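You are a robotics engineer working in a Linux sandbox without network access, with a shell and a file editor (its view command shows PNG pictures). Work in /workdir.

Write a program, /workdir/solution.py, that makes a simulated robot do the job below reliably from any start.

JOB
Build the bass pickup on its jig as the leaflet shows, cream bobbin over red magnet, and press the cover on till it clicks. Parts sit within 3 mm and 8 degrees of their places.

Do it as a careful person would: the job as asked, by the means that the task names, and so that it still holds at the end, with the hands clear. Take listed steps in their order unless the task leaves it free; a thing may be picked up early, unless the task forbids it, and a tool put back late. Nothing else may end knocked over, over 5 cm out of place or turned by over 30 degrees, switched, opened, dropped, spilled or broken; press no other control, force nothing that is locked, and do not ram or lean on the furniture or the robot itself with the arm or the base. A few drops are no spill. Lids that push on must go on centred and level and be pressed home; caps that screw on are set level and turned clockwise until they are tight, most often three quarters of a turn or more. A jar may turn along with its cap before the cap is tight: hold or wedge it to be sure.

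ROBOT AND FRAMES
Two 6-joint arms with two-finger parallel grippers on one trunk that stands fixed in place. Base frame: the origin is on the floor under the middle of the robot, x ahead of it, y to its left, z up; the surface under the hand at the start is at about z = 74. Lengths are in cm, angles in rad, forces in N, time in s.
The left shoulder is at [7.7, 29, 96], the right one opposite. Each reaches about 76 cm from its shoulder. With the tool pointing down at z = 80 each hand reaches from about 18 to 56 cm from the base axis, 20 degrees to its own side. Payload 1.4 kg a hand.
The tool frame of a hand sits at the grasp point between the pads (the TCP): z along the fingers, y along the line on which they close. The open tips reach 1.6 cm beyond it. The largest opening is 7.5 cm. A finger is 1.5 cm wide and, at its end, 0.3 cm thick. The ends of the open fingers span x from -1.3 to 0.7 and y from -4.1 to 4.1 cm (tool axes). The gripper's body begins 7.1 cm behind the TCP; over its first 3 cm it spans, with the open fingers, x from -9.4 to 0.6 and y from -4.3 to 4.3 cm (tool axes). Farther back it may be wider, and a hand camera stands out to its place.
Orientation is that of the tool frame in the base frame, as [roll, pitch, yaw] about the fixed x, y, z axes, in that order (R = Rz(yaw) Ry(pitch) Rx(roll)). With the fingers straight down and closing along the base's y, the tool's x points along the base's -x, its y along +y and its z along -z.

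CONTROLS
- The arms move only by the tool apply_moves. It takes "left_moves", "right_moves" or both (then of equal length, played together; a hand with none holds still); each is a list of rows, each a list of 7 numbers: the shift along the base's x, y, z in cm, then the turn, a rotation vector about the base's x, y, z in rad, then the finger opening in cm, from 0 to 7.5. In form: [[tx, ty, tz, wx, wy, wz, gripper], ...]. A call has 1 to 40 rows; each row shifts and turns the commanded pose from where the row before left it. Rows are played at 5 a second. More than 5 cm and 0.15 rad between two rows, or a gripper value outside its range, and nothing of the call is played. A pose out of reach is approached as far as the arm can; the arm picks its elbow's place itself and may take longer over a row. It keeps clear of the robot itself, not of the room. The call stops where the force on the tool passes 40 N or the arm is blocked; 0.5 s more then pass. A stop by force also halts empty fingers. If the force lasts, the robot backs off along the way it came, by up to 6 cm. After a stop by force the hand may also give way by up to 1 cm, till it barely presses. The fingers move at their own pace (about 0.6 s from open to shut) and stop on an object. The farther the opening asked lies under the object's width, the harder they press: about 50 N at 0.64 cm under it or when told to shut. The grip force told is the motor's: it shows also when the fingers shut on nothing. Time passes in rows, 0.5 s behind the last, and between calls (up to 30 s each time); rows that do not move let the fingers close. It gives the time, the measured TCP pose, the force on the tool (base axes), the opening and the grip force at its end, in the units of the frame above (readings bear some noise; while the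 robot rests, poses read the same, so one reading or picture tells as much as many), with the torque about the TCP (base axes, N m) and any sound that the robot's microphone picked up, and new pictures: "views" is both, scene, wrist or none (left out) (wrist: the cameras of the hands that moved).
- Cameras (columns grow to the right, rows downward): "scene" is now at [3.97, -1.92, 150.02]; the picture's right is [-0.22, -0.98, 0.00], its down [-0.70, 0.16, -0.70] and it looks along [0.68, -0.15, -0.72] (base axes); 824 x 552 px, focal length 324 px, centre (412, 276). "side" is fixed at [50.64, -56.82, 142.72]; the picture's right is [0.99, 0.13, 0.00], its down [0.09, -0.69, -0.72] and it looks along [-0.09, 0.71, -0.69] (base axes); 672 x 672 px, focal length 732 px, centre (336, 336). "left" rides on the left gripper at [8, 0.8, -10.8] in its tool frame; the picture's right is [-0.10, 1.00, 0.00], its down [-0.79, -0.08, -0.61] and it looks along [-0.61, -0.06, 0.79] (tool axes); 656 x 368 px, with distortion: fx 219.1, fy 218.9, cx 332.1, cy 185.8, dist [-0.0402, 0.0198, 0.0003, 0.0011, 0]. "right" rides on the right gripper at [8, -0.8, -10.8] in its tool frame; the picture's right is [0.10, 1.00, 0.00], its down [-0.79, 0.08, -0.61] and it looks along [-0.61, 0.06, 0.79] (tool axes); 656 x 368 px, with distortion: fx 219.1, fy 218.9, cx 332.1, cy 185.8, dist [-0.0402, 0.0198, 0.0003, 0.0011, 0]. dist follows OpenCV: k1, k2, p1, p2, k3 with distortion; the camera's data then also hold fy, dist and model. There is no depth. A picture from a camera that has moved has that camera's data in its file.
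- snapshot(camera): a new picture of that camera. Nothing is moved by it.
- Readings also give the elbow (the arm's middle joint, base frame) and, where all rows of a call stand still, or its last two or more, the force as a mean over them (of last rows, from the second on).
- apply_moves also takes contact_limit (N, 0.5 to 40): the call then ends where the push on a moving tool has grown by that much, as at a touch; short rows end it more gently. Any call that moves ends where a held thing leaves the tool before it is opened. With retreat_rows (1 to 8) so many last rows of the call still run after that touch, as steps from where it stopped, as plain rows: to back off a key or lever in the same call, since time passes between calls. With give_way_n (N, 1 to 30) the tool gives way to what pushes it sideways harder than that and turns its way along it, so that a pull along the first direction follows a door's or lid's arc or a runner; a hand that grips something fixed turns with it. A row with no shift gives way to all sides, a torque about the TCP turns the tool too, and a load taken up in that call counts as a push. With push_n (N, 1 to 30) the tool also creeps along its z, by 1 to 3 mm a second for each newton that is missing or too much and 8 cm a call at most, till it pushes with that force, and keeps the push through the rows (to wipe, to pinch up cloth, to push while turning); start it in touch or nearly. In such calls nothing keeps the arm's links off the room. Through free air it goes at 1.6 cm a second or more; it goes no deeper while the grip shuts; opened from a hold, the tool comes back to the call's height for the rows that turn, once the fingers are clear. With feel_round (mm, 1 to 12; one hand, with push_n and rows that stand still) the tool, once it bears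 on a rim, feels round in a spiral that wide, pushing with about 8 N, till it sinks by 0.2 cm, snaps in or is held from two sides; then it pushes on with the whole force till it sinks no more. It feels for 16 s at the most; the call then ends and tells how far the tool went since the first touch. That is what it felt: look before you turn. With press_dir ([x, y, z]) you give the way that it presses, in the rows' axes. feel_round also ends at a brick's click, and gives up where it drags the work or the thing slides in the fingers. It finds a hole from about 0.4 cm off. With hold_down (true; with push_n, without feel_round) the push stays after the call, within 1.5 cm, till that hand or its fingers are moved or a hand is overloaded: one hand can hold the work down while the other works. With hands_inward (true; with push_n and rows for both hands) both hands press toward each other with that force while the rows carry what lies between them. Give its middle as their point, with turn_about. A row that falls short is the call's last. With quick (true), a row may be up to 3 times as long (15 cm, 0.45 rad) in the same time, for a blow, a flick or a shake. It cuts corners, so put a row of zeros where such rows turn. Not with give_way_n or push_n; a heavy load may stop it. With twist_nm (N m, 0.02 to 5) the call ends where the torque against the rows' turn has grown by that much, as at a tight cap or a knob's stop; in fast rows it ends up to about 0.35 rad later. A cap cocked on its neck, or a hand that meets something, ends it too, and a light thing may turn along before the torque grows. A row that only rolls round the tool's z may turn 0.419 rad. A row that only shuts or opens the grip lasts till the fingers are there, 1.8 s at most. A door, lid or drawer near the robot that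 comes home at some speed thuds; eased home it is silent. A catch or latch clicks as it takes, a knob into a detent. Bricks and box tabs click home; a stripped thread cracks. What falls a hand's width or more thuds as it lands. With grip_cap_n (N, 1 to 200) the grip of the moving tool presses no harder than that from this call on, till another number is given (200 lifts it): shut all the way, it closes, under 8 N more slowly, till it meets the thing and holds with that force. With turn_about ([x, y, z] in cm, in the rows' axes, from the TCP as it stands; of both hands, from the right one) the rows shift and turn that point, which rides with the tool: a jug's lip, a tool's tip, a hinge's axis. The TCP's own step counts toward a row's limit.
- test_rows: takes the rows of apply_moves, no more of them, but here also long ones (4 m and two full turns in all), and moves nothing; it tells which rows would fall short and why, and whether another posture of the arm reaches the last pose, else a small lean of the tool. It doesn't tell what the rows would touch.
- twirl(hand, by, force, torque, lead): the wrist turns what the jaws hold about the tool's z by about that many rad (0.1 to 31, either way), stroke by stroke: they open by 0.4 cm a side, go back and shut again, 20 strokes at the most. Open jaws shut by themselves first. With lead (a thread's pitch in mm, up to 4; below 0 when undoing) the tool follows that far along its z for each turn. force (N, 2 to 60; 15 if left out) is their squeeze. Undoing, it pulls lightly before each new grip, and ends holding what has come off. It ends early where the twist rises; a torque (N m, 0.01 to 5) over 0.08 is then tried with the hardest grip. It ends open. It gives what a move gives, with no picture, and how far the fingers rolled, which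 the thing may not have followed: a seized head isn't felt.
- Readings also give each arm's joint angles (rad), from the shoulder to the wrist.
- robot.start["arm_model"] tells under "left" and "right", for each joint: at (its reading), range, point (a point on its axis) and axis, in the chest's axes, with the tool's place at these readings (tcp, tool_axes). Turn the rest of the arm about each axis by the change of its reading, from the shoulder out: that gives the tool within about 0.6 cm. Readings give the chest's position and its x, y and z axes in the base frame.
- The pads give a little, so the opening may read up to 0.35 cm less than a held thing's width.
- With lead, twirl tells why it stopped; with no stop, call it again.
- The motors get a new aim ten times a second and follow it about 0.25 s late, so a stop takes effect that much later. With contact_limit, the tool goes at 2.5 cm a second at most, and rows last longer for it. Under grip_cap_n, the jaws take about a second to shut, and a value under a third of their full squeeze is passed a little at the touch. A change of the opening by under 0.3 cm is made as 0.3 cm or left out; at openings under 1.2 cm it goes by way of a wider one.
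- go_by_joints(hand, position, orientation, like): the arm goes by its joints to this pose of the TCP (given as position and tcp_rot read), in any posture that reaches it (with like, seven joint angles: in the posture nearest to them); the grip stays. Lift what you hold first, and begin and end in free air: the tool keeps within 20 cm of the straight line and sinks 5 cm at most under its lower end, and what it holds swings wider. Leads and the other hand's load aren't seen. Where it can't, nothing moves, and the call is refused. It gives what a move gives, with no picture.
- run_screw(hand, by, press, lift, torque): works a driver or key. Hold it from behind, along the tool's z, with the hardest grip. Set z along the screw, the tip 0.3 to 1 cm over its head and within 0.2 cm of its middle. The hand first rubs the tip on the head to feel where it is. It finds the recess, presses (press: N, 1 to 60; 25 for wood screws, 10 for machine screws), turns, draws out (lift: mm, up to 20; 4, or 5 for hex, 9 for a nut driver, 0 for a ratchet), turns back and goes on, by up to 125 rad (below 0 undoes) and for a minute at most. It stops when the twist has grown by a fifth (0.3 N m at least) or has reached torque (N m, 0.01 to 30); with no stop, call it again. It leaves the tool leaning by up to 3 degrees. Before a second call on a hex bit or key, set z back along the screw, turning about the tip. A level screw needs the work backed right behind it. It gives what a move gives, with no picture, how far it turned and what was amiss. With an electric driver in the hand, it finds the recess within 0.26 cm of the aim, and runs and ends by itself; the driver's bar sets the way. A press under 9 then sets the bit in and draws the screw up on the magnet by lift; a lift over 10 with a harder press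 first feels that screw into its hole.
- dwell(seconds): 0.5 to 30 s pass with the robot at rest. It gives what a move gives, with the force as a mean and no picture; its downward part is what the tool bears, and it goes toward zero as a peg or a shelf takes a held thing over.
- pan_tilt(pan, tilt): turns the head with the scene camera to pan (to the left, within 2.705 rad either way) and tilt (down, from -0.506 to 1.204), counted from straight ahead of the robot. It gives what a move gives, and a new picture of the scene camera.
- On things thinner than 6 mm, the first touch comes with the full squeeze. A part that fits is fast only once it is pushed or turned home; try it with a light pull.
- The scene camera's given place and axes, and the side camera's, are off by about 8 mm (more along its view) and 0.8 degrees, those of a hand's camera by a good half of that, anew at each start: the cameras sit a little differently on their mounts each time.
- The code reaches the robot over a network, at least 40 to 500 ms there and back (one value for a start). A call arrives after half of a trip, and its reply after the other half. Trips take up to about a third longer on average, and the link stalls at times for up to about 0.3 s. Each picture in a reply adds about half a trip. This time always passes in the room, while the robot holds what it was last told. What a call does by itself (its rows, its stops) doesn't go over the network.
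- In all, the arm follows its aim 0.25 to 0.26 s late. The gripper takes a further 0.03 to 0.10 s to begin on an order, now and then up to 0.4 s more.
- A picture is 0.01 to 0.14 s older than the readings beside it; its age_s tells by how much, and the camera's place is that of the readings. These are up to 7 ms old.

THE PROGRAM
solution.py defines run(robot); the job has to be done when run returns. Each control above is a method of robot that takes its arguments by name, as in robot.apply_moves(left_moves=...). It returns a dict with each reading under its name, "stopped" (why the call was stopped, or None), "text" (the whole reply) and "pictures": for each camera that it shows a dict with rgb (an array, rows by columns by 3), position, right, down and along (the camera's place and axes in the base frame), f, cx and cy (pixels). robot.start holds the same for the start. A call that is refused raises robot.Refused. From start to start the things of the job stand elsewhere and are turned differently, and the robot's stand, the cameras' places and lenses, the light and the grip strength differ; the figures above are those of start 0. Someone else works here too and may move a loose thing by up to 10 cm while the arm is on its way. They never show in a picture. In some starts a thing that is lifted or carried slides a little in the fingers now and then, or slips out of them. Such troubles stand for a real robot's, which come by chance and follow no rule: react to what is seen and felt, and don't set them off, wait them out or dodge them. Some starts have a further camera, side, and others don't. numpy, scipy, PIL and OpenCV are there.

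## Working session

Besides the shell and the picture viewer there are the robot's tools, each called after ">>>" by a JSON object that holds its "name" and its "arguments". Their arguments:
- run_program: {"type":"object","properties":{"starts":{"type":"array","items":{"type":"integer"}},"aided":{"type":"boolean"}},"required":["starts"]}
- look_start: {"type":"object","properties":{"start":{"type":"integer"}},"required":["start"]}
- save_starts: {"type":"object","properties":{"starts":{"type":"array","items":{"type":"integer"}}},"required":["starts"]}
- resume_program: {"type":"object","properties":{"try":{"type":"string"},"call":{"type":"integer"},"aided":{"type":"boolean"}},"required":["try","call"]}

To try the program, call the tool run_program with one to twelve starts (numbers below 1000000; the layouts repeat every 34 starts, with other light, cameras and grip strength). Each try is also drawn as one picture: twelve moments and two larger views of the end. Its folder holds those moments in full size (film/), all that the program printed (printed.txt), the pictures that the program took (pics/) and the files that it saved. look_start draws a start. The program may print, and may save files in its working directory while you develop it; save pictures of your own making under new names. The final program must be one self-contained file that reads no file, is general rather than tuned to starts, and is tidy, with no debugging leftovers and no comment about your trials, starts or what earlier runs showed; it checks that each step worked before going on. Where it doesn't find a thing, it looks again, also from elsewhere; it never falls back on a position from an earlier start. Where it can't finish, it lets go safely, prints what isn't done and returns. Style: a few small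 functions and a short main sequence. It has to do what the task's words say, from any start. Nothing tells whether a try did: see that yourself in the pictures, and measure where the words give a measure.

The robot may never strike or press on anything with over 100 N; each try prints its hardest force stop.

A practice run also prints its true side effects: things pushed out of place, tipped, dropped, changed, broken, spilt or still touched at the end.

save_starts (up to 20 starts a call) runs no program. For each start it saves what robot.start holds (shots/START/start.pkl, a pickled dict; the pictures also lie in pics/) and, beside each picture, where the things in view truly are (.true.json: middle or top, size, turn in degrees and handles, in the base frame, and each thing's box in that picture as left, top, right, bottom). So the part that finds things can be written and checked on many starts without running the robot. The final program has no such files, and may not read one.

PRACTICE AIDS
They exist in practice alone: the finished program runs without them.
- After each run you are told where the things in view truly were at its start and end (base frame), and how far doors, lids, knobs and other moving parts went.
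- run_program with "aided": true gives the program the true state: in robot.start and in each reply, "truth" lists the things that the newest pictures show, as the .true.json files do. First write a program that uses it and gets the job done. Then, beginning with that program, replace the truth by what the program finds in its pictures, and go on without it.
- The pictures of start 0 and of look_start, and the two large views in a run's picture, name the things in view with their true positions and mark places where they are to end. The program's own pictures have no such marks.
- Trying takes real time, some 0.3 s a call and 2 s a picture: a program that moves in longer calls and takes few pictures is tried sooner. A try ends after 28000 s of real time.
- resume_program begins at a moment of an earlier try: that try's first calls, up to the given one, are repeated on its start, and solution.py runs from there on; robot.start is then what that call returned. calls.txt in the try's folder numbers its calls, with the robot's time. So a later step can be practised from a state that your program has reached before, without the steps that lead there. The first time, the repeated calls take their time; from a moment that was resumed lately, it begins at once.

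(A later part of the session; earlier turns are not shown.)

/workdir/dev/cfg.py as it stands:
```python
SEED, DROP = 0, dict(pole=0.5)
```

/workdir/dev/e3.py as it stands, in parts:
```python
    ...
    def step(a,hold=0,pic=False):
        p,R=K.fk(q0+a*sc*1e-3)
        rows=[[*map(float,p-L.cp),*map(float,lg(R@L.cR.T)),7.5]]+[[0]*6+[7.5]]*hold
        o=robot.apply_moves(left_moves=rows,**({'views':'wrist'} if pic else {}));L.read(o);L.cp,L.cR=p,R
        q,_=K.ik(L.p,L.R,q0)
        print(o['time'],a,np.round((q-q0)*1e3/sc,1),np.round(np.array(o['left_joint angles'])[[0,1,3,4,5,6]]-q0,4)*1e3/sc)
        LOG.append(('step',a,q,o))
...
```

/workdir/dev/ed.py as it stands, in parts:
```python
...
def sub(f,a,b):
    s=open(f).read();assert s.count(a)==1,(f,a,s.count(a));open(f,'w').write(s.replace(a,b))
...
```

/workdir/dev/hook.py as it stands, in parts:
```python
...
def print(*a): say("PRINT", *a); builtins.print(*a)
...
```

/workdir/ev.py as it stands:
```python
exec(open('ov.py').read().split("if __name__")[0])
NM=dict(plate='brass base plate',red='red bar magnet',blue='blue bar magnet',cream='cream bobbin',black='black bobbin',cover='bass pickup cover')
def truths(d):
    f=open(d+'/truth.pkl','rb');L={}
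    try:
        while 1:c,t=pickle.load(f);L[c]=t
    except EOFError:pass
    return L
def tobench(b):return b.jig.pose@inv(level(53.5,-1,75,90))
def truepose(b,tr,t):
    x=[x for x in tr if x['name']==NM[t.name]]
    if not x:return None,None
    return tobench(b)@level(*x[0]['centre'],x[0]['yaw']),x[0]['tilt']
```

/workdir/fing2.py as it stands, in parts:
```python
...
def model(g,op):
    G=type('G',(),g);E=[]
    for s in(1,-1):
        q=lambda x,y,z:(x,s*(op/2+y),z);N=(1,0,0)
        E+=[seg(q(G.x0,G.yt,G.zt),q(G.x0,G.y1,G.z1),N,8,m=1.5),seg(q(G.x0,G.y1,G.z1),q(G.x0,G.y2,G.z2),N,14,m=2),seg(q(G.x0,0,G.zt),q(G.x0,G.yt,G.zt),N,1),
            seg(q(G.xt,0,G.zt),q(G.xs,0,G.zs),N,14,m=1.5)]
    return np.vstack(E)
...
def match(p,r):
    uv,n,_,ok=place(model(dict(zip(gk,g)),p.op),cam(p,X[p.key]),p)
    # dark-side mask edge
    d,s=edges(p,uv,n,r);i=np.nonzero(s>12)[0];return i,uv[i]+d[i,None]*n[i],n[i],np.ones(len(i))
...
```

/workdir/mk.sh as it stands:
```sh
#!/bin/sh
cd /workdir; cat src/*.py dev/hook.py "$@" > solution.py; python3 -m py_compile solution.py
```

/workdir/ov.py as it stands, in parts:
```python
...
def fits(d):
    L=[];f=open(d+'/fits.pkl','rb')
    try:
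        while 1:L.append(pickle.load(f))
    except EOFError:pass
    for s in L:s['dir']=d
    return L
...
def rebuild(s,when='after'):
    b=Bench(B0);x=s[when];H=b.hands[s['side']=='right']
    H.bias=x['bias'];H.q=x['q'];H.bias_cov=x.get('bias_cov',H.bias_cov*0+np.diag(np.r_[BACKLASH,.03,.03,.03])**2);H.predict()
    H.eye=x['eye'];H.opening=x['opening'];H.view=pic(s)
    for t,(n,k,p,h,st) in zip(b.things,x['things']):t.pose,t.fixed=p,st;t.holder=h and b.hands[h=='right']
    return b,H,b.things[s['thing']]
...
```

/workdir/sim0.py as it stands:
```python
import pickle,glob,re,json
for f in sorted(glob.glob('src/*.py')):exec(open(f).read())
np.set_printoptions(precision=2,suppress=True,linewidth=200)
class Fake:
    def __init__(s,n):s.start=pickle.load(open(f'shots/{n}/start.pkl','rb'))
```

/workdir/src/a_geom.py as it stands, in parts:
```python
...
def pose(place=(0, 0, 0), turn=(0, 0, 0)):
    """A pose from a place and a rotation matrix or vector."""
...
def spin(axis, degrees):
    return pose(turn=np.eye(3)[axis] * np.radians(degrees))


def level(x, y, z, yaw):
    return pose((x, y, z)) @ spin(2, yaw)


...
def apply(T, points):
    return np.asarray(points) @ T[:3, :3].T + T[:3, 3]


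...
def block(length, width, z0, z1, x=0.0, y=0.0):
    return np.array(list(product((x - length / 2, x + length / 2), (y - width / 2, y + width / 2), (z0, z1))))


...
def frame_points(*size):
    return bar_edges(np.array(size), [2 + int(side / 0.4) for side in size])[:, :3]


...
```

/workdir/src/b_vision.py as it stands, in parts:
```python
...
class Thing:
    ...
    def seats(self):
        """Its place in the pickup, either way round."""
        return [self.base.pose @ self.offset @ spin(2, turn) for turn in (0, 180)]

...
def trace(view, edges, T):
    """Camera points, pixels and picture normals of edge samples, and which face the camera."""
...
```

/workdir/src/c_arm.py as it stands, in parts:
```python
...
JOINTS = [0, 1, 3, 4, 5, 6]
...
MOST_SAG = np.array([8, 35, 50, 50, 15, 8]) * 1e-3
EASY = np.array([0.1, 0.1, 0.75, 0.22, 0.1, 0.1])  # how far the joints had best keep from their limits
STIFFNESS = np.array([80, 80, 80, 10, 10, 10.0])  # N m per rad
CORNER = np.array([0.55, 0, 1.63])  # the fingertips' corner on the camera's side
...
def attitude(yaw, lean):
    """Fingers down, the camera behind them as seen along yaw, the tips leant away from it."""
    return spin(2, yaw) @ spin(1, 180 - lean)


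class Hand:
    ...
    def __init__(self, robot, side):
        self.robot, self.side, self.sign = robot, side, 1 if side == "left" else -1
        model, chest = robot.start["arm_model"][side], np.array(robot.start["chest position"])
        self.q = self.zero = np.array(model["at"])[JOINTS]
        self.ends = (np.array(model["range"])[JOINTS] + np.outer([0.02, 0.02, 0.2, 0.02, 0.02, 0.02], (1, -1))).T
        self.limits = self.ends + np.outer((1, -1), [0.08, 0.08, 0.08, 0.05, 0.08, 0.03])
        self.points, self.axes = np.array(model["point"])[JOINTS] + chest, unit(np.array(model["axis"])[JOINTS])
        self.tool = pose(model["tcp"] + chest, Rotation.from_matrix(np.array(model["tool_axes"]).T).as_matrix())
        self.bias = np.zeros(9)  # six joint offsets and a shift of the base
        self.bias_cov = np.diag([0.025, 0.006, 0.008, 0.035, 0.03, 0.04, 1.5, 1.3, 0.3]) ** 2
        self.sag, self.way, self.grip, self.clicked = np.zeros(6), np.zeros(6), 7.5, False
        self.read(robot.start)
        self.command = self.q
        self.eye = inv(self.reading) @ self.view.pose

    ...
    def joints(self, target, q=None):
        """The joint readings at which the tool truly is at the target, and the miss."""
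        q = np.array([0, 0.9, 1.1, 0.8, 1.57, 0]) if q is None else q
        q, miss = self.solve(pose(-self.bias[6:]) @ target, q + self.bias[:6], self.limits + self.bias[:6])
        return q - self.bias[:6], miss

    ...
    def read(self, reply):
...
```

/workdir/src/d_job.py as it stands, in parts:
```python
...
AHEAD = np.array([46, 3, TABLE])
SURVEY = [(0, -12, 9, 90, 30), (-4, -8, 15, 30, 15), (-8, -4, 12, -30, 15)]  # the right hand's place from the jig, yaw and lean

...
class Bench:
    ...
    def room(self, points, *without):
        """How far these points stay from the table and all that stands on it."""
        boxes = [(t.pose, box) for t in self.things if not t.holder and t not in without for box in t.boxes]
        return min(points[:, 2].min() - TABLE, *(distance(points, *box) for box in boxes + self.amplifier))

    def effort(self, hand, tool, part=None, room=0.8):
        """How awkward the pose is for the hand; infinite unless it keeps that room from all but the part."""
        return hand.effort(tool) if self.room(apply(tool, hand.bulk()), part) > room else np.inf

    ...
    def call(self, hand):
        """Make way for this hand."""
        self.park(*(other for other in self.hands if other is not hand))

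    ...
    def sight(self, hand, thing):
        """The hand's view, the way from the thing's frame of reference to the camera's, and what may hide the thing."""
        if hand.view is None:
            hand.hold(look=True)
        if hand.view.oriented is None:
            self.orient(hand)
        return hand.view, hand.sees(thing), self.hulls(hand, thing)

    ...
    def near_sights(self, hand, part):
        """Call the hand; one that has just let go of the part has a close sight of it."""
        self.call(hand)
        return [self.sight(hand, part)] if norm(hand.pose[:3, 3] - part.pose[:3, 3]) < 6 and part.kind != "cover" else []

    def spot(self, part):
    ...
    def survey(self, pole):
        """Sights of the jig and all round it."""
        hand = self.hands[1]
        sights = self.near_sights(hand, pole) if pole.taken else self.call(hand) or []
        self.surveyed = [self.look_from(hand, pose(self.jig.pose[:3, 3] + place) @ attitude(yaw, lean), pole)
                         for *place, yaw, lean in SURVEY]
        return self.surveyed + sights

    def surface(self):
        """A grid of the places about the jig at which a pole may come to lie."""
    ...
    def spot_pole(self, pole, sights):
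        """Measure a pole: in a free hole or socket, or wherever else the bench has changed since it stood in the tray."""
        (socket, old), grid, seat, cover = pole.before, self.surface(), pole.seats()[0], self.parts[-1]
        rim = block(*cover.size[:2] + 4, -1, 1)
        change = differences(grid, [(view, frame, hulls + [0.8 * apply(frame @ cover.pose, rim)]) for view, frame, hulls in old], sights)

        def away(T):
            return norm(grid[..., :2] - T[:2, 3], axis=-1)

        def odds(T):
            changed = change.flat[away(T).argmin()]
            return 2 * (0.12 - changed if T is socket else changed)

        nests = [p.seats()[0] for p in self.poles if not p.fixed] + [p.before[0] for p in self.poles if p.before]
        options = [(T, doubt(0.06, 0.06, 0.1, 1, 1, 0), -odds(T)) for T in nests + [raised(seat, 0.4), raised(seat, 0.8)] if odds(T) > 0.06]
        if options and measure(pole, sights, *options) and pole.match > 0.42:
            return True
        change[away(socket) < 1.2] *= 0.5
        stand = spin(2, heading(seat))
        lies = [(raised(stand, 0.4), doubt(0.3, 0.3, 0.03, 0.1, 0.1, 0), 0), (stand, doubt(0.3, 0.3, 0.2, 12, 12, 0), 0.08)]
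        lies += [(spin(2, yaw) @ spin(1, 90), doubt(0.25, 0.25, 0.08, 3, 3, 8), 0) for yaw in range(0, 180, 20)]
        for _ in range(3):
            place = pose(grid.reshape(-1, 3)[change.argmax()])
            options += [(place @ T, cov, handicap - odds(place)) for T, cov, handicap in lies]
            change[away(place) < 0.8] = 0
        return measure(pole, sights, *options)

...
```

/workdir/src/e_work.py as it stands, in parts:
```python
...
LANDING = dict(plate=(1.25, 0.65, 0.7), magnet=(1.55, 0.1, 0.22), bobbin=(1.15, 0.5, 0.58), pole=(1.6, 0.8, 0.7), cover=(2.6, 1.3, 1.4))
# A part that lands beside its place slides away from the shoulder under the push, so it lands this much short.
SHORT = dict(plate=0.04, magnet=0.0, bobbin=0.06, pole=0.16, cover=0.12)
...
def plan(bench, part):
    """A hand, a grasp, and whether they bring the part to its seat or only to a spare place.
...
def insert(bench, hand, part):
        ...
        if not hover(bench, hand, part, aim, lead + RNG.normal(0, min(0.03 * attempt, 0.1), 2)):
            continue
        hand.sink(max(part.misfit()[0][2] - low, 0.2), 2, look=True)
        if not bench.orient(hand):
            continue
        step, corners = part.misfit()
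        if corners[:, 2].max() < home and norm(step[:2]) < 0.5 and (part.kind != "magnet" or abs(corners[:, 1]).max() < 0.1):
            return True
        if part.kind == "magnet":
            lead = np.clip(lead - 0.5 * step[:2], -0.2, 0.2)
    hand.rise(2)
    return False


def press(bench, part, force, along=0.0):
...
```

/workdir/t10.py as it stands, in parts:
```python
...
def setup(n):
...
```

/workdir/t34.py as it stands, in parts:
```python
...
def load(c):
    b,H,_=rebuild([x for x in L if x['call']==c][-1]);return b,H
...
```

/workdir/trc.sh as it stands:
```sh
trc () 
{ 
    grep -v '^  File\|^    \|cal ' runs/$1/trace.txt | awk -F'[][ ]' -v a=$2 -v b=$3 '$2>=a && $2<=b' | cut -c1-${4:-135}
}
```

```bash
cd /workdir; cat dev/ed.py; cat t30.py; python3 - <<'E'
import pickle, numpy as np
s=pickle.load(open('shots/0/start.pkl','rb'))
print(np.array(s['arm_model']['left']['range']))
E
```

```text
A,B,C,D,E=['src/'+n for n in('a_geom.py','b_vision.py','c_arm.py','d_job.py','e_work.py')]
def sub(f,a,b):
    s=open(f).read();assert s.count(a)==1,(f,a,s.count(a));open(f,'w').write(s.replace(a,b))
def between(f,a,b,new):
    s=open(f).read();i=s.index(a);j=s.index(b,i) if b else len(s);open(f,'w').write(s[:i]+new+s[j:])
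exec(open('t10.py').read().split("if __name__")[0])
rng=np.random.default_rng(int(sys.argv[1])+100*int(sys.argv[3]))
for n in range(int(sys.argv[1]),34,int(sys.argv[2])):
    b=setup(n);s='';t0=time.time()
    for H in b.hands:H.bias[:6]=rng.normal(0,1,6)*[.02,.006,.008,.03,.03,.03];H.bias[3]+=float(sys.argv[4]);H.bias[6:]=rng.normal(0,1,3)*[.5,.5,.1]
    for p in b.parts:
        if p.kind=='pole' and p not in (b.poles[0],b.poles[7]):p.pose=p.seats()[0];continue
        s+=f" {p.name[:3]}"
        for k in range(3):
            try:H,g,direct=plan(b,p)
            except Mishap:s+=' NONE';break
            s+=' '+desc(p,H,g).split('/')[0]
            if direct:s+=f"[{min(b.effort(H,T@g,p) for T in p.seats()):.1f}]".replace('[0.0]','');break
            P=spare_places(b,p)
            if min(set_down_effort(b,H,p,T@g,.4) for c,T in spare_poses(p,P))>99:s+=' NOPLACE';break
            p.pose=P[0];p.taken=True;s+=f">"
        else:s+=' LOOP'
        p.pose=p.seats()[0];p.fixed=True
    print(n,s,round(time.time()-t0),flush=True)
[[-2.58309  3.01942]
 [-1.53589  2.05949]
 [ 0.       0.     ]
 [ 0.03491  3.05433]
 [-1.53589  1.53589]
 [ 0.03491  3.10669]
 [-2.05949  2.05949]]
```

```bash
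cd /workdir; python3 - <<'E'
exec(open('dev/ed.py').read())
sub(C,'''EASY = np.array([0.1, 0.1, 0.75, 0.22, 0.1, 0.1])  # how far the joints had best keep from their limits
''','''EASY = np.array([0.1, 0.1, 0.5, 0.22, 0.1, 0.1])  # how far the joints had best keep from their limits
BENT = 0.4  # the least angle of the elbow, as a stretched arm can't be steered
''')
sub(C,'''        self.ends = (np.array(model["range"])[JOINTS] + np.outer([0.02, 0.02, 0.2, 0.02, 0.02, 0.02], (1, -1))).T
        self.limits = self.ends + np.outer((1, -1), [0.08, 0.08, 0.08, 0.05, 0.08, 0.03])
''','''        self.ends = (np.array(model["range"])[JOINTS] + (0.02, -0.02)).T
        self.ends[0, 2] = BENT
        self.limits = self.ends + np.outer((1, -1), [0.08, 0.08, 0.11, 0.05, 0.08, 0.03])
''')
E
./mk.sh; (python3 t30.py 0 2 0 0.0 > /tmp/o0 2>&1 &  python3 t30.py 1 2 0 0.0 > /tmp/o1 2>&1; wait); cat /tmp/o0 /tmp/o1 | sort -n | cut -c1-170
```

```text
0  pla r40[0.1] red l0> r35[0.1] blu l30> r45[0.2] cre r35[0.1] bla r45[0.2] pol r35 pol r30 cov l38 4
1  pla r35[0.2] red l10> r35 blu l30> r42 cre r35 bla r42[0.1] pol r30 pol r30 cov l38 3
2  pla r35[0.2] red l30> r35 blu l30> r42 cre r35 bla r42[0.1] pol r30 pol r30 cov l38 3
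3  pla r35 red l15> r30 blu l35> r40 cre r30 bla r40 pol r30 pol r30 cov l38 3
4  pla r40[0.2] red l15> r35[0.2] blu l35> l45 cre r35[0.3] bla l45[0.1] pol r35 pol r30 cov l38 4
5  pla r40 red l15> r35 blu l30> r45[0.1] cre r35 bla r45[0.1] pol r35 pol r30 cov l38 3
6  pla r42[0.1] red l10> r40 blu l40> l45[0.3] cre r40 bla l45[0.4] pol r35 pol r30 cov l38 6
7  pla r35[0.1] red l5> r35 blu l5> r42 cre r35 bla r40[0.3] pol r30 pol r30 cov l38[0.3] 4
8  pla r35 red l15> r30[0.1] blu l30> r40[0.1] cre r35 bla r40[0.1] pol r30 pol r30 cov l38 2
9  pla r35[0.3] red l15> r35 blu l35> r42[0.1] cre r35 bla r42[0.1] pol r30 pol r30 cov l38 3
10  pla r42 red l15> r35[0.3] blu l30> l45[0.1] cre r35[0.4] bla r45[0.6] pol r35 pol r30 cov l38 5
11  pla r40 red l25> r35 blu l25> r42[0.2] cre r35 bla r45 pol r35 pol r30 cov l43 3
12  pla r42 red l5> r35[0.2] blu l30> l45 cre l35 bla r45[0.6] pol r35 pol r30 cov l38 5
13  pla r35 red l25> r30 blu l30> r40[0.1] cre r30[0.1] bla r40[0.1] pol r30 pol r30 cov l38[0.2] 2
14  pla r35[0.2] red l10> r35 blu l30> r42[0.1] cre r35 bla r42[0.1] pol r30 pol r30 cov l43 3
15  pla r35 red l30> r30 blu l30> r40 cre r30[0.1] bla r40[0.1] pol r30 pol r30 cov l43 2
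16  pla r42[0.1] red l20> r35[0.4] blu l13> l45[0.3] cre r40 bla l45[0.4] pol r35 pol r30 cov l38 9
17  pla r35[0.3] red l5> r35 blu l30> r42[0.2] cre r35 bla r45 pol r30 pol r30 cov l38 3
18  pla r40 red l15> r35 blu l30> r42[0.1] cre r35 bla r42[0.1] pol r35 pol r30 cov l38 3
19  pla r40[0.1] red l30> r35 blu l30> r45[0.2] cre r35[0.1] bla r45[0.3] pol r35 pol r30 cov l43 3
20  pla r35 red l20> r30[0.1] blu l30> r40[0.1] cre r35 bla r40[0.1] pol r30 pol r30 cov l43 2
21  pla r40[0.2] red l10> r35[0.1] blu l30> r45[0.4] cre r35[0.2] bla r45[0.5] pol r35 pol r30 cov l43 4
22  pla r35[0.3] red r30> r35 blu l30> r42[0.1] cre r35 bla r42[0.1] pol r30 pol r30 cov l38 2
23  pla r40 red l15> r35 blu l30> r45[0.1] cre r35[0.1] bla r45[0.1] pol r35 pol r30 cov l43 3
24  pla r40[0.1] red l0> r35[0.1] blu l35> r45[0.2] cre r35[0.1] bla r45[0.3] pol r35 pol r30 cov l38 4
25  pla r40 red l15> r35 blu l30> r42[0.1] cre r35 bla r42[0.2] pol r30[0.1] pol r30 cov l43 3
26  pla r40[0.1] red l10> r35[0.1] blu l20> l42[0.1] cre r35[0.2] bla l42[0.1] pol r35 pol r30 cov l38 7
27  pla r35[0.3] red l20> r35 blu l30> r42[0.1] cre r35 bla r42[0.1] pol r30 pol r30 cov l38 3
28  pla r40 red l5> r35 blu l14> r45[0.1] cre r35[0.1] bla r45[0.1] pol r35 pol r30 cov l38 15
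29  pla r35[0.2] red l0> r35 blu l35> r42[0.1] cre r35 bla r42[0.1] pol r30 pol r30 cov l38 3
30  pla r40 red r30> r35 blu l25> r42[0.2] cre r35 bla r42[0.3] pol r35 pol r30 cov l43 3
31  pla r35[0.2] red l30> r35 blu l30> r42 cre r35 bla r42[0.1] pol r30 pol r30 cov l43 2
32  pla r45[0.4] red l30> r42 blu l30> l45[0.8] cre r42[0.1] bla l42[2.1] pol r35 pol r30 cov l43 10
33  pla r40 red l20> r35 blu l30> r45[0.1] cre r35[0.1] bla r45[0.2] pol r35 pol r30 cov l38 3
```

```bash
cd /workdir; (python3 t30.py 0 1 1 0.09 > /tmp/o0 2>&1 &  python3 t30.py 0 1 2 -0.09 > /tmp/o1 2>&1; wait); cat /tmp/o0 /tmp/o1 | grep -E "NONE|LOOP|NOPL|\[[1-9]" | cut -c1-170; cat t10.py | head -40
```

```text
14  pla r42[0.1] red l15> r40 blu l30> r45[0.9] cre r40 bla r45[1.0] pol r35 pol r30 cov l43 7
exec(open('sim0.py').read())
import time,sys
from PIL import Image
NM=dict(plate='brass base plate',red='red bar magnet',blue='blue bar magnet',cream='cream bobbin',black='black bobbin',cover='bass pickup cover')
def setup(n):
    b=Bench(Fake(n));tr=[]
    for cam in('scene','side','left','right'):tr+=json.load(open(f'shots/{n}/pics/000_{cam}.true.json'))['things']
    tr={t['name']:t for t in tr}
    b.jig.pose=level(53.5,-1,75,90);b.tray.pose=level(54,-16,74.575,0)
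    b.amplifier=[(pose((52.5,41,74)),x) for x in BOXES['amplifier']];b.rest.pose=level(52.7,14.25,74.15,90)
    for pole, place in zip(b.poles, product((-5.4, -1.8, 1.8, 5.4), (-1.9, 1.9), [0.925])):pole.pose = level(*apply(b.tray.pose, place),25)
    for p in b.parts:
        if p.name in NM:
            t=tr[NM[p.name]];p.pose=level(*t['centre'],t['yaw']);p.tl=t['tilt']
            if p.kind=='plate':p.pose[2,3]=75.325
            if t['tilt']>60:p.pose=p.pose@spin(0,90)
    return b
def desc(part,H,g):
    if H is None:return 'NONE'
    T=part.pose@g;c=apply(g,CORNER)
    return f"{H.side[0]}{180-tilt(T):.0f}/{c[0]:.1f}/{np.degrees(np.arctan2(-T[0,1],T[1,1])):.0f}"
if __name__=='__main__':
  for n in range(int(sys.argv[1]),34,2):
    b=setup(n);s='';t0=time.time()
    for p in b.parts:
        if p.kind in sys.argv[2:]:
            try:H,g,_=plan(b,p)
            except Mishap:H,g=None,None
            direct=H is not None and tilt(p.pose)<45 and any(b.admits(H,T@g,p,1,EASY) for T in p.seats())
            s+=f" {p.name[:3]} {desc(p,H,g)}{'' if direct else '*'}"
        p.pose=p.seats()[0];p.fixed=True
    print(n,s,round(time.time()-t0),flush=True)
```

```bash
cd /workdir; cat > t45.py <<'E'
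exec(open('t10.py').read().split("if __name__")[0])
rng=np.random.default_rng(0)
S=[(0, -12, 9, 90, 30), (-4, -8, 15, 30, 15), (-8, -4, 12, -30, 15),(-2,-12,8,90,33), (-6,-8,13,30,18), (-9,-4,11,-30,18)]
R=[];EL=[]
for n in range(34):
  for wb in (-0.09,0.09):
    b=setup(n);H=b.hands[1]
    H.bias[:6]=rng.normal(0,1,6)*[.02,.006,.008,.03,.03,.03];H.bias[3]+=wb;H.bias[6:]=rng.normal(0,1,3)*[.5,.5,.1]
    for p in b.parts[:5]:p.pose=p.seats()[0];p.fixed=True
    Ts=[pose(b.jig.pose[:3, 3] + place) @ attitude(yaw, lean) for *place,yaw,lean in S]
    R.append([b.effort(H,T,room=1.5) for T in Ts]);EL.append([np.degrees(H.joints(T)[0][2]) for T in Ts])
R=np.array(R);print(np.median(R,0),R.max(0),np.min(EL,0))
E
python3 t45.py; cat t44.py
```

```text
[0.   0.03 0.   0.   0.   0.  ] [1.57 1.99 0.04 0.   0.   0.  ] [47.5  46.2  57.21 62.93 67.98 66.3 ]
exec(open('t43.py').read().split("if __name__=='__main__':\n  ims")[0])
_measure=measure;_fit=fit;LAST=[];LOG=[]
def fit(*a,**k):r=_fit(*a,**k);LAST.append(r);return r
def measure(th,sights,*o):
    LAST.clear();r=_measure(th,sights,*o);k=[f.match for f in LAST].index(th.match)
    sc=sorted(((f.match-x[2],norm(f.pose[:3,3]-LAST[k].pose[:3,3])>.8 or abs(f.pose[:3,2]@LAST[k].pose[:3,2])<.7) for f,x in zip(LAST,o)),reverse=True)
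    LOG.append(f"[{len(o)}: {th.match:.2f}{-o[k][2]:+.2f} next {next((s for s,far in sc if far),0):.2f}]");return r
for a in sys.argv[1:]:
    d='runs/'+a.replace(':','_start');last=None;n=0
    for s,b,p,new,t in cases(d):
        n=n+1 if t['centre']==last else 0;last=t['centre']
        if n>1:continue
        for q in b.poles[:s['pole']]:q.before=(level(0,0,70,0),None)
        LOG.clear();r=b.spot_pole(p,new);T=inv(tobench(b))@p.pose
        print(a,s['call'],t['centre'],t['tilt'],r,*LOG,'err',T[:3,3]-t['centre'],'tilt',round(tilt(T)))
```

```bash
cd /workdir; python3 - <<'E'
exec(open('dev/ed.py').read())
sub(D,"rim = block(*cover.size[:2] + 4, -1, 1)","rim = block(*cover.size[:2] + 0.5, -1, 1)")
E
./mk.sh; time python3 t44.py 021:21 021:5 021:6 021:4 2>&1 | cut -c1-170
```

```text
021:21 223 [54.5, 1.9, 77.7] 0 True [3: 0.57+0.27 next 0.48] err [ 0.12  0.06 -0.07] tilt 0
021:21 245 [54.5, -0.1, 77.7] 0 True [4: 0.67+0.29 next 0.30] err [ 0.08  0.09 -0.02] tilt 1
021:21 268 [54.5, -2.0, 77.7] 0 True [4: 0.67+0.28 next 0.62] err [ 0.1   0.06 -0.02] tilt 1
021:21 282 [52.6, -14.0, 76.0] 0 True [1: 0.23+0.20 next 0.00] [34: 0.54+0.07 next 0.36] err [ 0.02  0.02 -0.02] tilt 0
021:21 288 [52.6, -14.0, 76.0] 0 True [1: 0.19+0.21 next 0.00] [34: 0.46+0.17 next 0.38] err [0.04 0.03 0.04] tilt 0
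021:5 197 [61.4, 1.8, 74.5] 90 True [3: 0.34+0.09 next 0.00] [36: 0.40+0.24 next 0.51] err [ 0.06 -0.23 -0.06] tilt 91
021:5 222 [39.1, 0.9, 74.9] 180 True [33: 0.55+0.27 next 0.60] err [-0.04 -0.04  0.04] tilt 0
021:5 228 [39.1, 0.9, 74.9] 180 True [33: 0.58+0.26 next 0.62] err [-0.02  0.03  0.02] tilt 0
021:6 222 [55.0, 2.5, 78.9] 0 True [3: 0.28+0.14 next 0.35] [36: 0.37+0.16 next 0.51] err [0.11 0.02 0.05] tilt 0
021:6 276 [38.2, -1.0, 74.9] 0 True [33: 0.39+0.25 next 0.51] err [0.02 0.03 0.  ] tilt 0
021:6 282 [38.2, -1.0, 74.9] 0 True [1: 0.18+0.06 next 0.00] [34: 0.46+0.25 next 0.52] err [-0.02  0.01  0.01] tilt 0
021:4 252 [57.2, -11.3, 74.5] 90 True [1: 0.13+0.08 next 0.00] [34: 0.37+0.30 next 0.47] err [-0.07  0.    0.01] tilt 89
021:4 264 [57.6, -11.3, 74.5] 90 True [4: 0.28+0.10 next 0.31] [37: 0.37+0.29 next 0.47] err [-0.03 -0.06 -0.  ] tilt 89
021:4 270 [57.6, -11.3, 74.5] 90 True [1: 0.14+0.08 next 0.00] [34: 0.38+0.29 next 0.46] err [-0.03 -0.06  0.  ] tilt 90
real	0m45.848s
user	1m6.656s
sys	0m0.702s
```

```bash
cd /workdir; . ./trc.sh; trc 021_start6 270 400 150 | head -50; cat t42.py
```

```text
[276 761s]   r pole 0.00#0 [0.71/523 dh 0.10] d 0.00/0.0 at[37.97 -1.47 74.8 ] 25 0
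[276 761s]   r pole 0.00#0  d 0.00/0.0 at[37.97 -1.47 74.8 ] 25 0
[276 761s] PRINT pole: it is nowhere to be seen; trying again
[282 778s]   r pole 0.29#1(0.00) [0.70/526 dh 0.11] d 16.74/0.4 OFF[ 0.02  0.02  0.2  -0.32  0.36 -0.  ]
[282 778s]   r pole 0.00#0  d 0.00/0.0 OFF[ 0.02  0.02  0.2  -0.32  0.36 -0.  ]
[282 778s] PRINT pole: it is nowhere to be seen; trying again
[288 795s]   r pole 0.29#1(0.00) [0.71/514 dh 0.11] d 0.04/0.4 OFF[ 0.04 -0.01  0.18 -0.07  0.68 -0.  ]
[288 795s]   r pole 0.00#0  d 0.00/0.0 OFF[ 0.04 -0.01  0.18 -0.07  0.68 -0.  ]
[288 795s] PRINT pole: it is nowhere to be seen; trying again
[294 813s]   r pole 0.33#1(0.00) [0.71/514 dh 0.07] d 0.05/0.2 OFF[ 0.03  0.03  0.2  -0.26  0.58  0.  ]
[294 813s]   r pole 0.00#0  d 0.00/0.0 OFF[ 0.03  0.03  0.2  -0.26  0.58  0.  ]
[294 813s] PRINT pole: it is nowhere to be seen; trying again
[300 830s]   r pole 0.34#1(0.00) [0.71/514 dh 0.12] d 0.02/0.2 OFF[ 0.03  0.01  0.2  -0.12  0.41 -0.  ]
[300 830s]   r pole 0.00#0  d 0.00/0.0 OFF[ 0.03  0.01  0.2  -0.12  0.41 -0.  ]
[300 830s] PRINT pole: it is nowhere to be seen; trying again
[306 847s]   r pole 0.29#1(0.00) [0.70/516 dh 0.12] d 0.05/0.3 OFF[ 0.04  0.03  0.16 -0.33  0.56  0.  ]
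[306 847s]   r pole 0.00#0  d 0.00/0.0 OFF[ 0.04  0.03  0.16 -0.33  0.56  0.  ]
[306 847s] PRINT pole: it is nowhere to be seen; trying again
[312 864s]   r pole 0.33#2(0.00) [0.71/514 dh 0.06] d 0.04/0.5 OFF[0.03 0.02 0.2  0.09 0.38 0.  ]
[312 864s]   r pole 0.00#0  d 0.00/0.0 OFF[0.03 0.02 0.2  0.09 0.38 0.  ]
[312 864s] PRINT pole: it is nowhere to be seen; trying again
[318 881s]   r pole 0.32#1(0.00) [0.70/513 dh 0.11] d 0.08/0.6 OFF[ 0.08  0.02  0.14  0.02  0.99 -0.  ]
[318 881s]   r pole 0.00#0  d 0.00/0.0 OFF[ 0.08  0.02  0.14  0.02  0.99 -0.  ]
[318 881s] PRINT pole: it is nowhere to be seen; trying again
[324 899s]   r pole 0.32#1(0.00) [0.71/512 dh 0.11] d 0.07/0.6 OFF[ 0.04 -0.    0.19 -0.29  0.48 -0.  ]
[324 899s]   r pole 0.00#0  d 0.00/0.0 OFF[ 0.04 -0.    0.19 -0.29  0.48 -0.  ]
[324 899s] PRINT pole: it is nowhere to be seen; trying again
[330 916s]   r pole 0.33#1(0.00) [0.72/515 dh 0.08] d 0.03/0.3 OFF[ 0.06  0.02  0.18 -0.54  0.64  0.  ]
[330 916s]   r pole 0.00#0  d 0.00/0.0 OFF[ 0.06  0.02  0.18 -0.54  0.64  0.  ]
[330 916s] PRINT pole: it is nowhere to be seen; trying again
[336 933s]   r pole 0.33#1(0.00) [0.70/514 dh 0.11] d 0.02/0.2 OFF[ 0.04  0.03  0.18 -0.63  0.76 -0.  ]
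[336 933s]   r pole 0.00#0  d 0.00/0.0 OFF[ 0.04  0.03  0.18 -0.63  0.76 -0.  ]
[336 933s] PRINT pole: it is nowhere to be seen; trying again
[342 951s]   r pole 0.29#1(0.00) [0.71/512 dh 0.08] d 0.04/0.1 OFF[ 0.05  0.01  0.15 -0.49  0.78 -0.  ]
[342 951s]   r pole 0.00#0  d 0.00/0.0 OFF[ 0.05  0.01  0.15 -0.49  0.78 -0.  ]
[342 951s] PRINT pole: it is nowhere to be seen; trying again
[348 968s]   r pole 0.28#2(0.00) [0.70/515 dh 0.11] d 0.24/1.5 OFF[-0.04 -0.    0.37  0.22 -0.53 -0.  ]
[348 968s]   r pole 0.00#0  d 0.00/0.0 OFF[-0.04 -0.    0.37  0.22 -0.53 -0.  ]
[348 968s] PRINT pole: it is nowhere to be seen; trying again
[354 986s]   r pole 0.29#1(0.00) [0.71/514 dh 0.09] d 0.27/1.3 OFF[ 0.02  0.04  0.11 -0.51  0.55  0.  ]
[354 986s]   r pole 0.00#0  d 0.00/0.0 OFF[ 0.02  0.04  0.11 -0.51  0.55  0.  ]
[354 986s] PRINT pole: it is nowhere to be seen; trying again
[354 986s] install MISHAP the pole does not go into its place
[354 986s] PRINT Not done: the pole does not go into its place. Not in place: pole, pole, pole, pole, pole, pole, pole, pole, cover
[356 992s] END cpu 87 pics {'left': 60, 'right': 133, 'scene': 1}
# pole estimate vs truth
exec(open('ev.py').read())
run,st=sys.argv[1].split(':');d=f'runs/{run}_start{st}';lo,hi=int(sys.argv[2]),int(sys.argv[3]);TR=truths(d)
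for x in fits(d):
    if lo<=x['call']<=hi and x['thing'] and x['call'] in TR:
        b,H,t=rebuild(x)
        if t.kind!='pole':continue
        T=inv(tobench(b))@(H.pose@t.pose if t.holder else t.pose);P=[p for p in TR[x['call']] if 'pole' in p['name']]
        p=min(P,key=lambda p:norm(p['centre']-T[:3,3]))
        print(x['call'],'*' if t.holder else ' ',p['centre'],'tilt',p['tilt'],'err',T[:3,3]-p['centre'],'axis',T[:3,2])
```

```bash
cd /workdir; . ./trc.sh; trc 021_start6 222 270 150 | head -50; python3 t42.py 021:6 222 270 | cut -c1-120
```

```text
[222 605s]   r pole 0.28#3(0.00) [0.70/525 dh 0.10] d 3.90/24.9 OFF[-0.01 -0.01  1.02  0.38  0.15 -0.  ]
[222 605s]   r pole 0.40#12(0.00)  d 0.85/2.6 OFF[ 0.51  0.65  1.14  2.93 -0.51 -0.  ]
[222 605s] plan pole right True tilt 37 yaw 25 at [0.   0.   0.35] q [32. 58. 63. 26. 91. 12.]
[223 613s]   r pole 0.59#0 [0.73/242 dh 0.12] d 0.08/0.2 OFF[ 0.57  0.66  1.09  3.02 -0.63 -0.07]
[225 617s]   r pole 0.52#0 [0.71/299 dh 0.38] d 0.06/0.1 OFF[ 0.61  0.7   1.1   3.08 -0.65 -0.07]
[228 624s] pick pole open 0.8 corner [ 0.   -0.02  0.44]
[236 648s]   LAND [0.66/369 dh 0.04] 0.10/0.07 0.22/-0.44 0.11/0.40 0.06/-0.03 from [-0.09 -0.1   1.58] to [ 0.16  0.05  1.07  0.18 -0.54 -0.02] F2.3
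[238 654s]   LAND [0.65/375 dh 0.06] 0.03/-0.03 from [-0.17 -0.13  1.53] to [ 0.01 -0.1   1.08  0.27 -0.48  0.1 ] F3.4
[243 670s]   LAND [0.66/374 dh 0.05] 0.04/-0.09 0.07/-0.00 0.13/0.26 0.04/-0.09 from [-0.3  -0.09  1.51] to [-0.07  0.04  1.09  0.21 -0.46  0.12] F3.3
[246 680s]   LAND [0.66/369 dh 0.04] 0.05/-0.21 0.07/0.09 from [-0.11  0.1   1.68] to [ 0.11  0.23  1.08  0.24 -0.52  0.28] F3.3
[252 699s]   LAND [0.66/375 dh 0.12] 0.10/0.13 0.09/-0.06 0.08/-0.03 0.14/-0.21 from [-0.27 -0.01  1.54] to [-0.15  0.08  1.08  0.34 -0.38  0.31] F4.3
[254 705s]   LAND [0.62/371 dh 0.09] 0.08/0.22 from [-0.05 -0.15  1.77] to [ 0.2  -0.09  1.07  0.11 -0.64  0.25] F6.2
[256 711s]   LAND [0.64/375 dh 0.06] 0.05/0.04 from [-0.15 -0.01  1.61] to [ 0.06 -0.04  1.07  0.37 -0.42 -0.11] F4.4
[261 727s]   LAND [0.63/371 dh 0.10] 0.06/-0.09 0.17/-0.26 0.13/0.23 0.11/0.00 from [ 0.12 -0.28  1.61] to [ 0.3  -0.19  1.06  0.21 -0.52  0.28] F3.3
[269 746s]   release [ 0.02  0.03 -0.  ] [ 0.01  0.04 -0.  ] [0.33 0.38 3.12] sag [  0.  -8. -17.  18.  -2.   7.]
[269 746s] put_aside pole None
222   [55.0, 2.5, 78.9] tilt 0 err [-0.39 -0.63 -0.13] axis [ 0.   -0.01  1.  ]
222   [55.0, 2.5, 78.9] tilt 0 err [ 0.14  0.03 -0.01] axis [-0.01 -0.05  1.  ]
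223   [55.0, 2.5, 78.9] tilt 0 err [ 0.19  0.05 -0.06] axis [-0.01 -0.05  1.  ]
225   [55.0, 2.5, 78.9] tilt 0 err [ 0.23  0.08 -0.05] axis [-0.01 -0.05  1.  ]
228 * [55.0, 2.5, 81.3] tilt 2 err [ 0.19  0.07 -0.17] axis [-0.01 -0.06  1.  ]
229 * [54.7, 1.8, 81.5] tilt 2 err [ 0.23  0.02 -0.12] axis [ 0.   -0.02  1.  ]
231 * [54.0, 1.9, 79.4] tilt 3 err [ 0.26  0.06 -0.08] axis [-0.  0.  1.]
232 * [54.4, 1.8, 79.5] tilt 3 err [ 0.2   0.03 -0.05] axis [-0.  0.  1.]
233 * [54.0, 1.7, 79.0] tilt 3 err [ 0.26  0.06 -0.08] axis [0. 0. 1.]
234 * [54.4, 1.8, 79.9] tilt 3 err [ 0.2   0.08 -0.11] axis [-0.   -0.01  1.  ]
235 * [54.3, 1.7, 79.4] tilt 3 err [ 0.23  0.1  -0.05] axis [0. 0. 1.]
237 * [54.2, 1.7, 79.4] tilt 3 err [ 0.25  0.07 -0.11] axis [-0. -0.  1.]
239 * [54.1, 1.6, 79.3] tilt 3 err [ 0.23  0.12 -0.05] axis [0.   0.01 1.  ]
240 * [54.2, 1.7, 79.5] tilt 3 err [ 0.24  0.14 -0.07] axis [-0.01 -0.    1.  ]
241 * [54.2, 1.6, 79.7] tilt 3 err [ 0.25  0.13 -0.11] axis [-0. -0.  1.]
242 * [54.1, 1.7, 79.4] tilt 4 err [ 0.23  0.11 -0.13] axis [0. 0. 1.]
244 * [54.2, 1.9, 79.2] tilt 3 err [ 0.25  0.11 -0.07] axis [0. 0. 1.]
245 * [54.3, 1.9, 79.5] tilt 3 err [ 0.21  0.1  -0.05] axis [-0. -0.  1.]
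247 * [54.0, 1.7, 79.3] tilt 4 err [ 0.26  0.07 -0.04] axis [ 0. -0.  1.]
248 * [54.2, 1.6, 79.6] tilt 3 err [ 0.27  0.13 -0.11] axis [-0. -0.  1.]
249 * [54.1, 1.5, 79.4] tilt 4 err [ 0.28  0.13 -0.07] axis [-0.  0.  1.]
250 * [54.1, 1.5, 79.4] tilt 4 err [ 0.3   0.1  -0.07] axis [-0.  0.  1.]
251 * [54.1, 1.8, 79.3] tilt 4 err [0.26 0.1  0.  ] axis [-0. -0.  1.]
253 * [54.3, 1.7, 79.6] tilt 4 err [ 0.27  0.05 -0.06] axis [-0.  0.  1.]
255 * [54.2, 1.8, 79.5] tilt 4 err [ 0.27  0.09 -0.12] axis [ 0. -0.  1.]
257 * [54.4, 1.4, 79.3] tilt 4 err [ 0.25  0.13 -0.09] axis [0.   0.01 1.  ]
258 * [54.3, 1.4, 79.2] tilt 4 err [ 0.25  0.14 -0.07] axis [-0.  0.  1.]
259 * [54.5, 1.7, 79.7] tilt 4 err [ 0.22  0.1  -0.13] axis [ 0.   -0.01  1.  ]
260 * [54.5, 1.5, 79.5] tilt 4 err [ 0.25  0.12 -0.12] axis [-0.  0.  1.]
```

```bash
cd /workdir; cat ev.py | head -40; cat > t46.py <<'E'
# failed pole landings: estimated rest height vs depth error
exec(open('ev.py').read())
import glob,re
for d in sorted(glob.glob('runs/01[789]_start*')+glob.glob('runs/02*_start*')):
    try:TR=truths(d)
    except Exception:continue
    L=[];cur=None
    for l in open(d+'/trace.txt'):
        m=re.match(r'\[(\d+) ',l)
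        if '] pick ' in l:cur=l.split()[3]
        if 'LAND' in l and cur=='pole':
            v=[float(x) for x in l.split(' to [')[1].split(']')[0].split()]
            L.append((int(m.group(1)),v))
    F=[x for x in fits(d) if x['thing'] and x['call'] in TR]
    out=[]
    for c,v in L:
        if v[2]<0.7:continue
        x=[x for x in F if x['call']<c and x['after']['things'][x['thing']][3]]
        if not x:continue
        x=x[-1];b,H,t=rebuild(x)
        T=inv(tobench(b))@(H.pose@t.pose);P=[p for p in TR[x['call']] if 'pole' in p['name']]
        if not P:continue
        p=min(P,key=lambda p:norm(p['centre']-T[:3,3]));e=T[:3,3]-p['centre']
        out.append(f"{c}:h{v[2]:.2f} e({e[0]:.2f},{e[1]:.2f},{e[2]:.2f})")
    print(d[5:],len(L),' '.join(out[:5]))
E
python3 t46.py 2>&1 | cut -c1-200
```

```text
exec(open('ov.py').read().split("if __name__")[0])
NM=dict(plate='brass base plate',red='red bar magnet',blue='blue bar magnet',cream='cream bobbin',black='black bobbin',cover='bass pickup cover')
def truths(d):
    f=open(d+'/truth.pkl','rb');L={}
    try:
        while 1:c,t=pickle.load(f);L[c]=t
    except EOFError:pass
    return L
def tobench(b):return b.jig.pose@inv(level(53.5,-1,75,90))
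def truepose(b,tr,t):
    x=[x for x in tr if x['name']==NM[t.name]]
    if not x:return None,None
    return tobench(b)@level(*x[0]['centre'],x[0]['yaw']),x[0]['tilt']
Traceback (most recent call last):
  File "/workdir/t46.py", line 12, in <module>
    v=[float(x) for x in l.split(' to [')[1].split(']')[0].split()]
                         ~~~~~~~~~~~~~~~~^^^
IndexError: list index out of range
```

```bash
cd /workdir; sed -i "s/if 'LAND' in l and cur=='pole':/if 'LAND' in l and cur=='pole' and ' to [' in l:/" t46.py; python3 t46.py 2>&1 | cut -c1-200
```

```text
017_start0 0 
017_start10 0 
017_start15 0 
017_start16 0 
017_start2 0 
017_start26 0 
017_start28 0 
017_start3 0 
017_start6 0 
017_start7 0 
018_start1 23 203:h1.22 e(0.05,-0.03,0.06) 239:h1.25 e(-0.01,0.03,0.06) 258:h1.24 e(-0.07,-0.07,0.12) 262:h1.25 e(-0.00,0.02,0.05) 317:h1.28 e(-0.10,0.00,0.09)
018_start12 18 195:h1.26 e(0.03,0.01,0.08) 231:h1.28 e(-0.04,-0.05,0.17) 236:h1.01 e(0.35,0.15,-0.12) 277:h1.28 e(-0.03,0.02,0.20) 282:h1.30 e(-0.09,-0.03,0.17)
018_start16 50 180:h1.23 e(0.03,0.01,0.06) 184:h1.22 e(0.01,-0.02,0.07) 201:h1.27 e(-0.07,-0.05,0.17) 204:h1.28 e(0.01,-0.09,0.14) 211:h1.29 e(-0.01,-0.06,0.17)
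018_start18 28 191:h1.21 e(0.01,0.06,0.08) 197:h1.22 e(0.04,0.03,0.08) 234:h1.24 e(-0.03,0.01,0.10) 239:h1.23 e(-0.01,0.08,0.12) 261:h1.25 e(-0.01,0.01,0.06)
018_start2 10 227:h1.25 e(-0.04,0.02,0.12) 299:h1.24 e(-0.00,-0.04,0.14)
018_start21 12 210:h1.20 e(-0.02,0.05,0.10) 230:h1.75 e(1.93,0.94,0.53) 235:h1.72 e(1.91,0.96,0.48) 241:h1.72 e(1.92,1.00,0.46) 246:h1.73 e(2.00,0.99,0.57)
018_start4 0 
018_start5 0 
018_start6 0 
018_start9 14 253:h1.25 e(-0.09,-0.08,0.16) 257:h1.26 e(-0.12,-0.13,0.15) 260:h1.26 e(-0.10,-0.08,0.17) 262:h1.26 e(-0.07,-0.11,0.08) 267:h1.26 e(-0.11,-0.06,0.08)
019_start12 8 
019_start16 8 
019_start18 5 233:h1.31 e(-0.09,-0.01,0.12) 237:h1.28 e(-0.15,0.02,0.17) 240:h1.29 e(-0.07,-0.01,0.19)
019_start21 9 184:h0.71 e(0.02,0.04,0.11)
019_start4 0 
019_start5 0 
019_start6 9 315:h1.27 e(-0.03,-0.01,0.15)
019_start9 18 252:h1.27 e(-0.06,-0.05,0.07) 286:h1.26 e(-0.03,-0.01,0.17) 337:h1.27 e(-0.16,-0.12,0.23) 356:h1.29 e(-0.19,-0.11,0.15) 359:h1.28 e(-0.26,-0.17,0.09)
020_start12 0 
021_start21 3 
021_start4 0 
021_start5 0 
021_start6 8 236:h1.07 e(0.23,0.10,-0.05) 238:h1.08 e(0.25,0.07,-0.11) 243:h1.09 e(0.23,0.11,-0.13) 246:h1.08 e(0.21,0.10,-0.05) 252:h1.08 e(0.26,0.10,0.00)
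```

```bash
cd /workdir; python3 - <<'E'
exec(open('dev/ed.py').read())
sub(D,"SURVEY = [(0, -12, 9, 90, 30), (-4, -8, 15, 30, 15), (-8, -4, 12, -30, 15)]","SURVEY = [(-2, -12, 8, 90, 33), (-6, -8, 13, 30, 18), (-9, -4, 11, -30, 18)]")
sub(D,'''        sights = self.near_sights(hand, pole) if pole.taken else self.call(hand) or []
''','''        sights = self.near_sights(hand, pole)
''')
sub(D,'''        return [self.sight(hand, part)] if norm(hand.pose[:3, 3] - part.pose[:3, 3]) < 6 and part.kind != "cover" else []
''','''        near = part.taken and part.kind != "cover" and norm(hand.pose[:3, 3] - part.pose[:3, 3]) < 6
        return [self.sight(hand, part)] if near else []
''')
sub(E,'''        if part.kind == "magnet":
            lead = np.clip(lead - 0.5 * step[:2], -0.2, 0.2)
''','''        if part.kind == "magnet":
            lead = np.clip(lead - 0.5 * step[:2], -0.2, 0.2)
        elif part.kind == "pole" and abs(step[2] - ON_BOBBIN) < 0.25:  # its known height tells how far it is from the camera
            ray = part.pose[:3, 3] - hand.eye[:3, 3]
            part.pose = pose(0.8 * ray * (ON_BOBBIN - step[2]) / (hand.pose[2, :3] @ ray)) @ part.pose
''')
sub(E,'''# A part that lands beside''','''ON_BOBBIN = 1.22  # the height over its seat of a pole that has missed its hole
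# A part that lands beside''')
E
cat > t47.py <<'E'
# can a toppled / standing pole be taken, over a grid
exec(open('t10.py').read().split("if __name__")[0])
rng=np.random.default_rng(int(sys.argv[1]))
n=int(sys.argv[1]);b=setup(n)
for H in b.hands:H.bias[:6]=rng.normal(0,1,6)*[.02,.006,.008,.03,.03,.03]
for p in b.parts[:5]:p.pose=p.seats()[0];p.fixed=True
b.tray.fixed=True
p=b.poles[2]
for q in b.poles[:2]:q.pose=q.seats()[0];q.fixed=True
G=b.surface();p.taken=True
for x in range(64,41,-2):
    s=''
    for y in range(12,-25,-3):
        g=G.reshape(-1,3)[norm(G[...,:2]-(x,y),axis=-1).argmin()]
        p.pose=level(*g,rng.uniform(0,180))@spin(1,90)
        if b.room(apply(p.pose,frame_points(*p.size)*.9),p)<0:s+='  .';continue
        try:H,gr,d=plan(b,p);s+=f" {H.side[0]}{'S' if abs(apply(gr,CORNER)[2])>.3 else 'l'}"
        except Mishap:s+=' --'
    print(x,s,flush=True)
E
./mk.sh; time (python3 t47.py 4 > /tmp/o0 2>&1 &  python3 t47.py 21 > /tmp/o1 2>&1; wait); paste /tmp/o0 /tmp/o1
```

```text
64   .  . -- -- ll -- rS rl rl rl rl rl rl	64  -- ll ll ll -- rl rl rl rl rl rl rl rl
62   .  . -- ll rl ll rl rS rl rl rl rl rl	62  -- ll ll ll rl rl rl rl rl -- -- rl rl
60  ll ll -- ll rl -- -- rl  .  .  . rl rl	60  -- ll rl ll ll -- -- rl  .  .  . -- rl
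58  rl ll ll ll rl rl rl  .  . rl  . rl rl	58  ll ll rl ll rl rl rl  .  . rS  . rl rl
56   . ll rl  .  .  .  .  .  .  .  . rl rl	56   . rl rl  .  .  .  .  .  .  .  . rl rl
54   . ll ll rS  . rl  .  .  . rS rl rl rl	54   . ll rl rl  . rl  .  .  . rl rl rl rl
52   . rl rl rl rl rl  .  . --  . rl rS rl	52   . ll rl rl rl rl  .  .  .  . rl rl rl
50   . ll rl lS rS rS rl  .  . rl rl rl rl	50   . ll rl rl rS -- rS  .  . rl rl rl rl
48  rl rl --  .  . --  .  .  . rl rl rl rl	48  ll ll  .  .  .  .  . rS  . rl rl rl rl
46  rl rl rl rl rl rS rl rl rl rS rl rl rl	46  rl rl ll rl rl rl rl rl rl -- rl rl rl
44  rl rl rl rl rl rl rl rl rl rl rl rl rl	44  ll rl rl rl rl rl rl rl rl rl rl rl rl
42  rl rl rl rl rl rl rl rl rl rl rl rl rl	42  rl rl rl rl rl rl rl rl rl rl rl rl rl
real	3m24.618s
user	6m39.040s
sys	0m0.144s
```

```bash
cd /workdir; echo "SEED, DROP = 1, dict(pole=0.4)" > dev/cfg.py; ./mk.sh dev/cfg.py dev/drop.py
```

```text
(no output)
```

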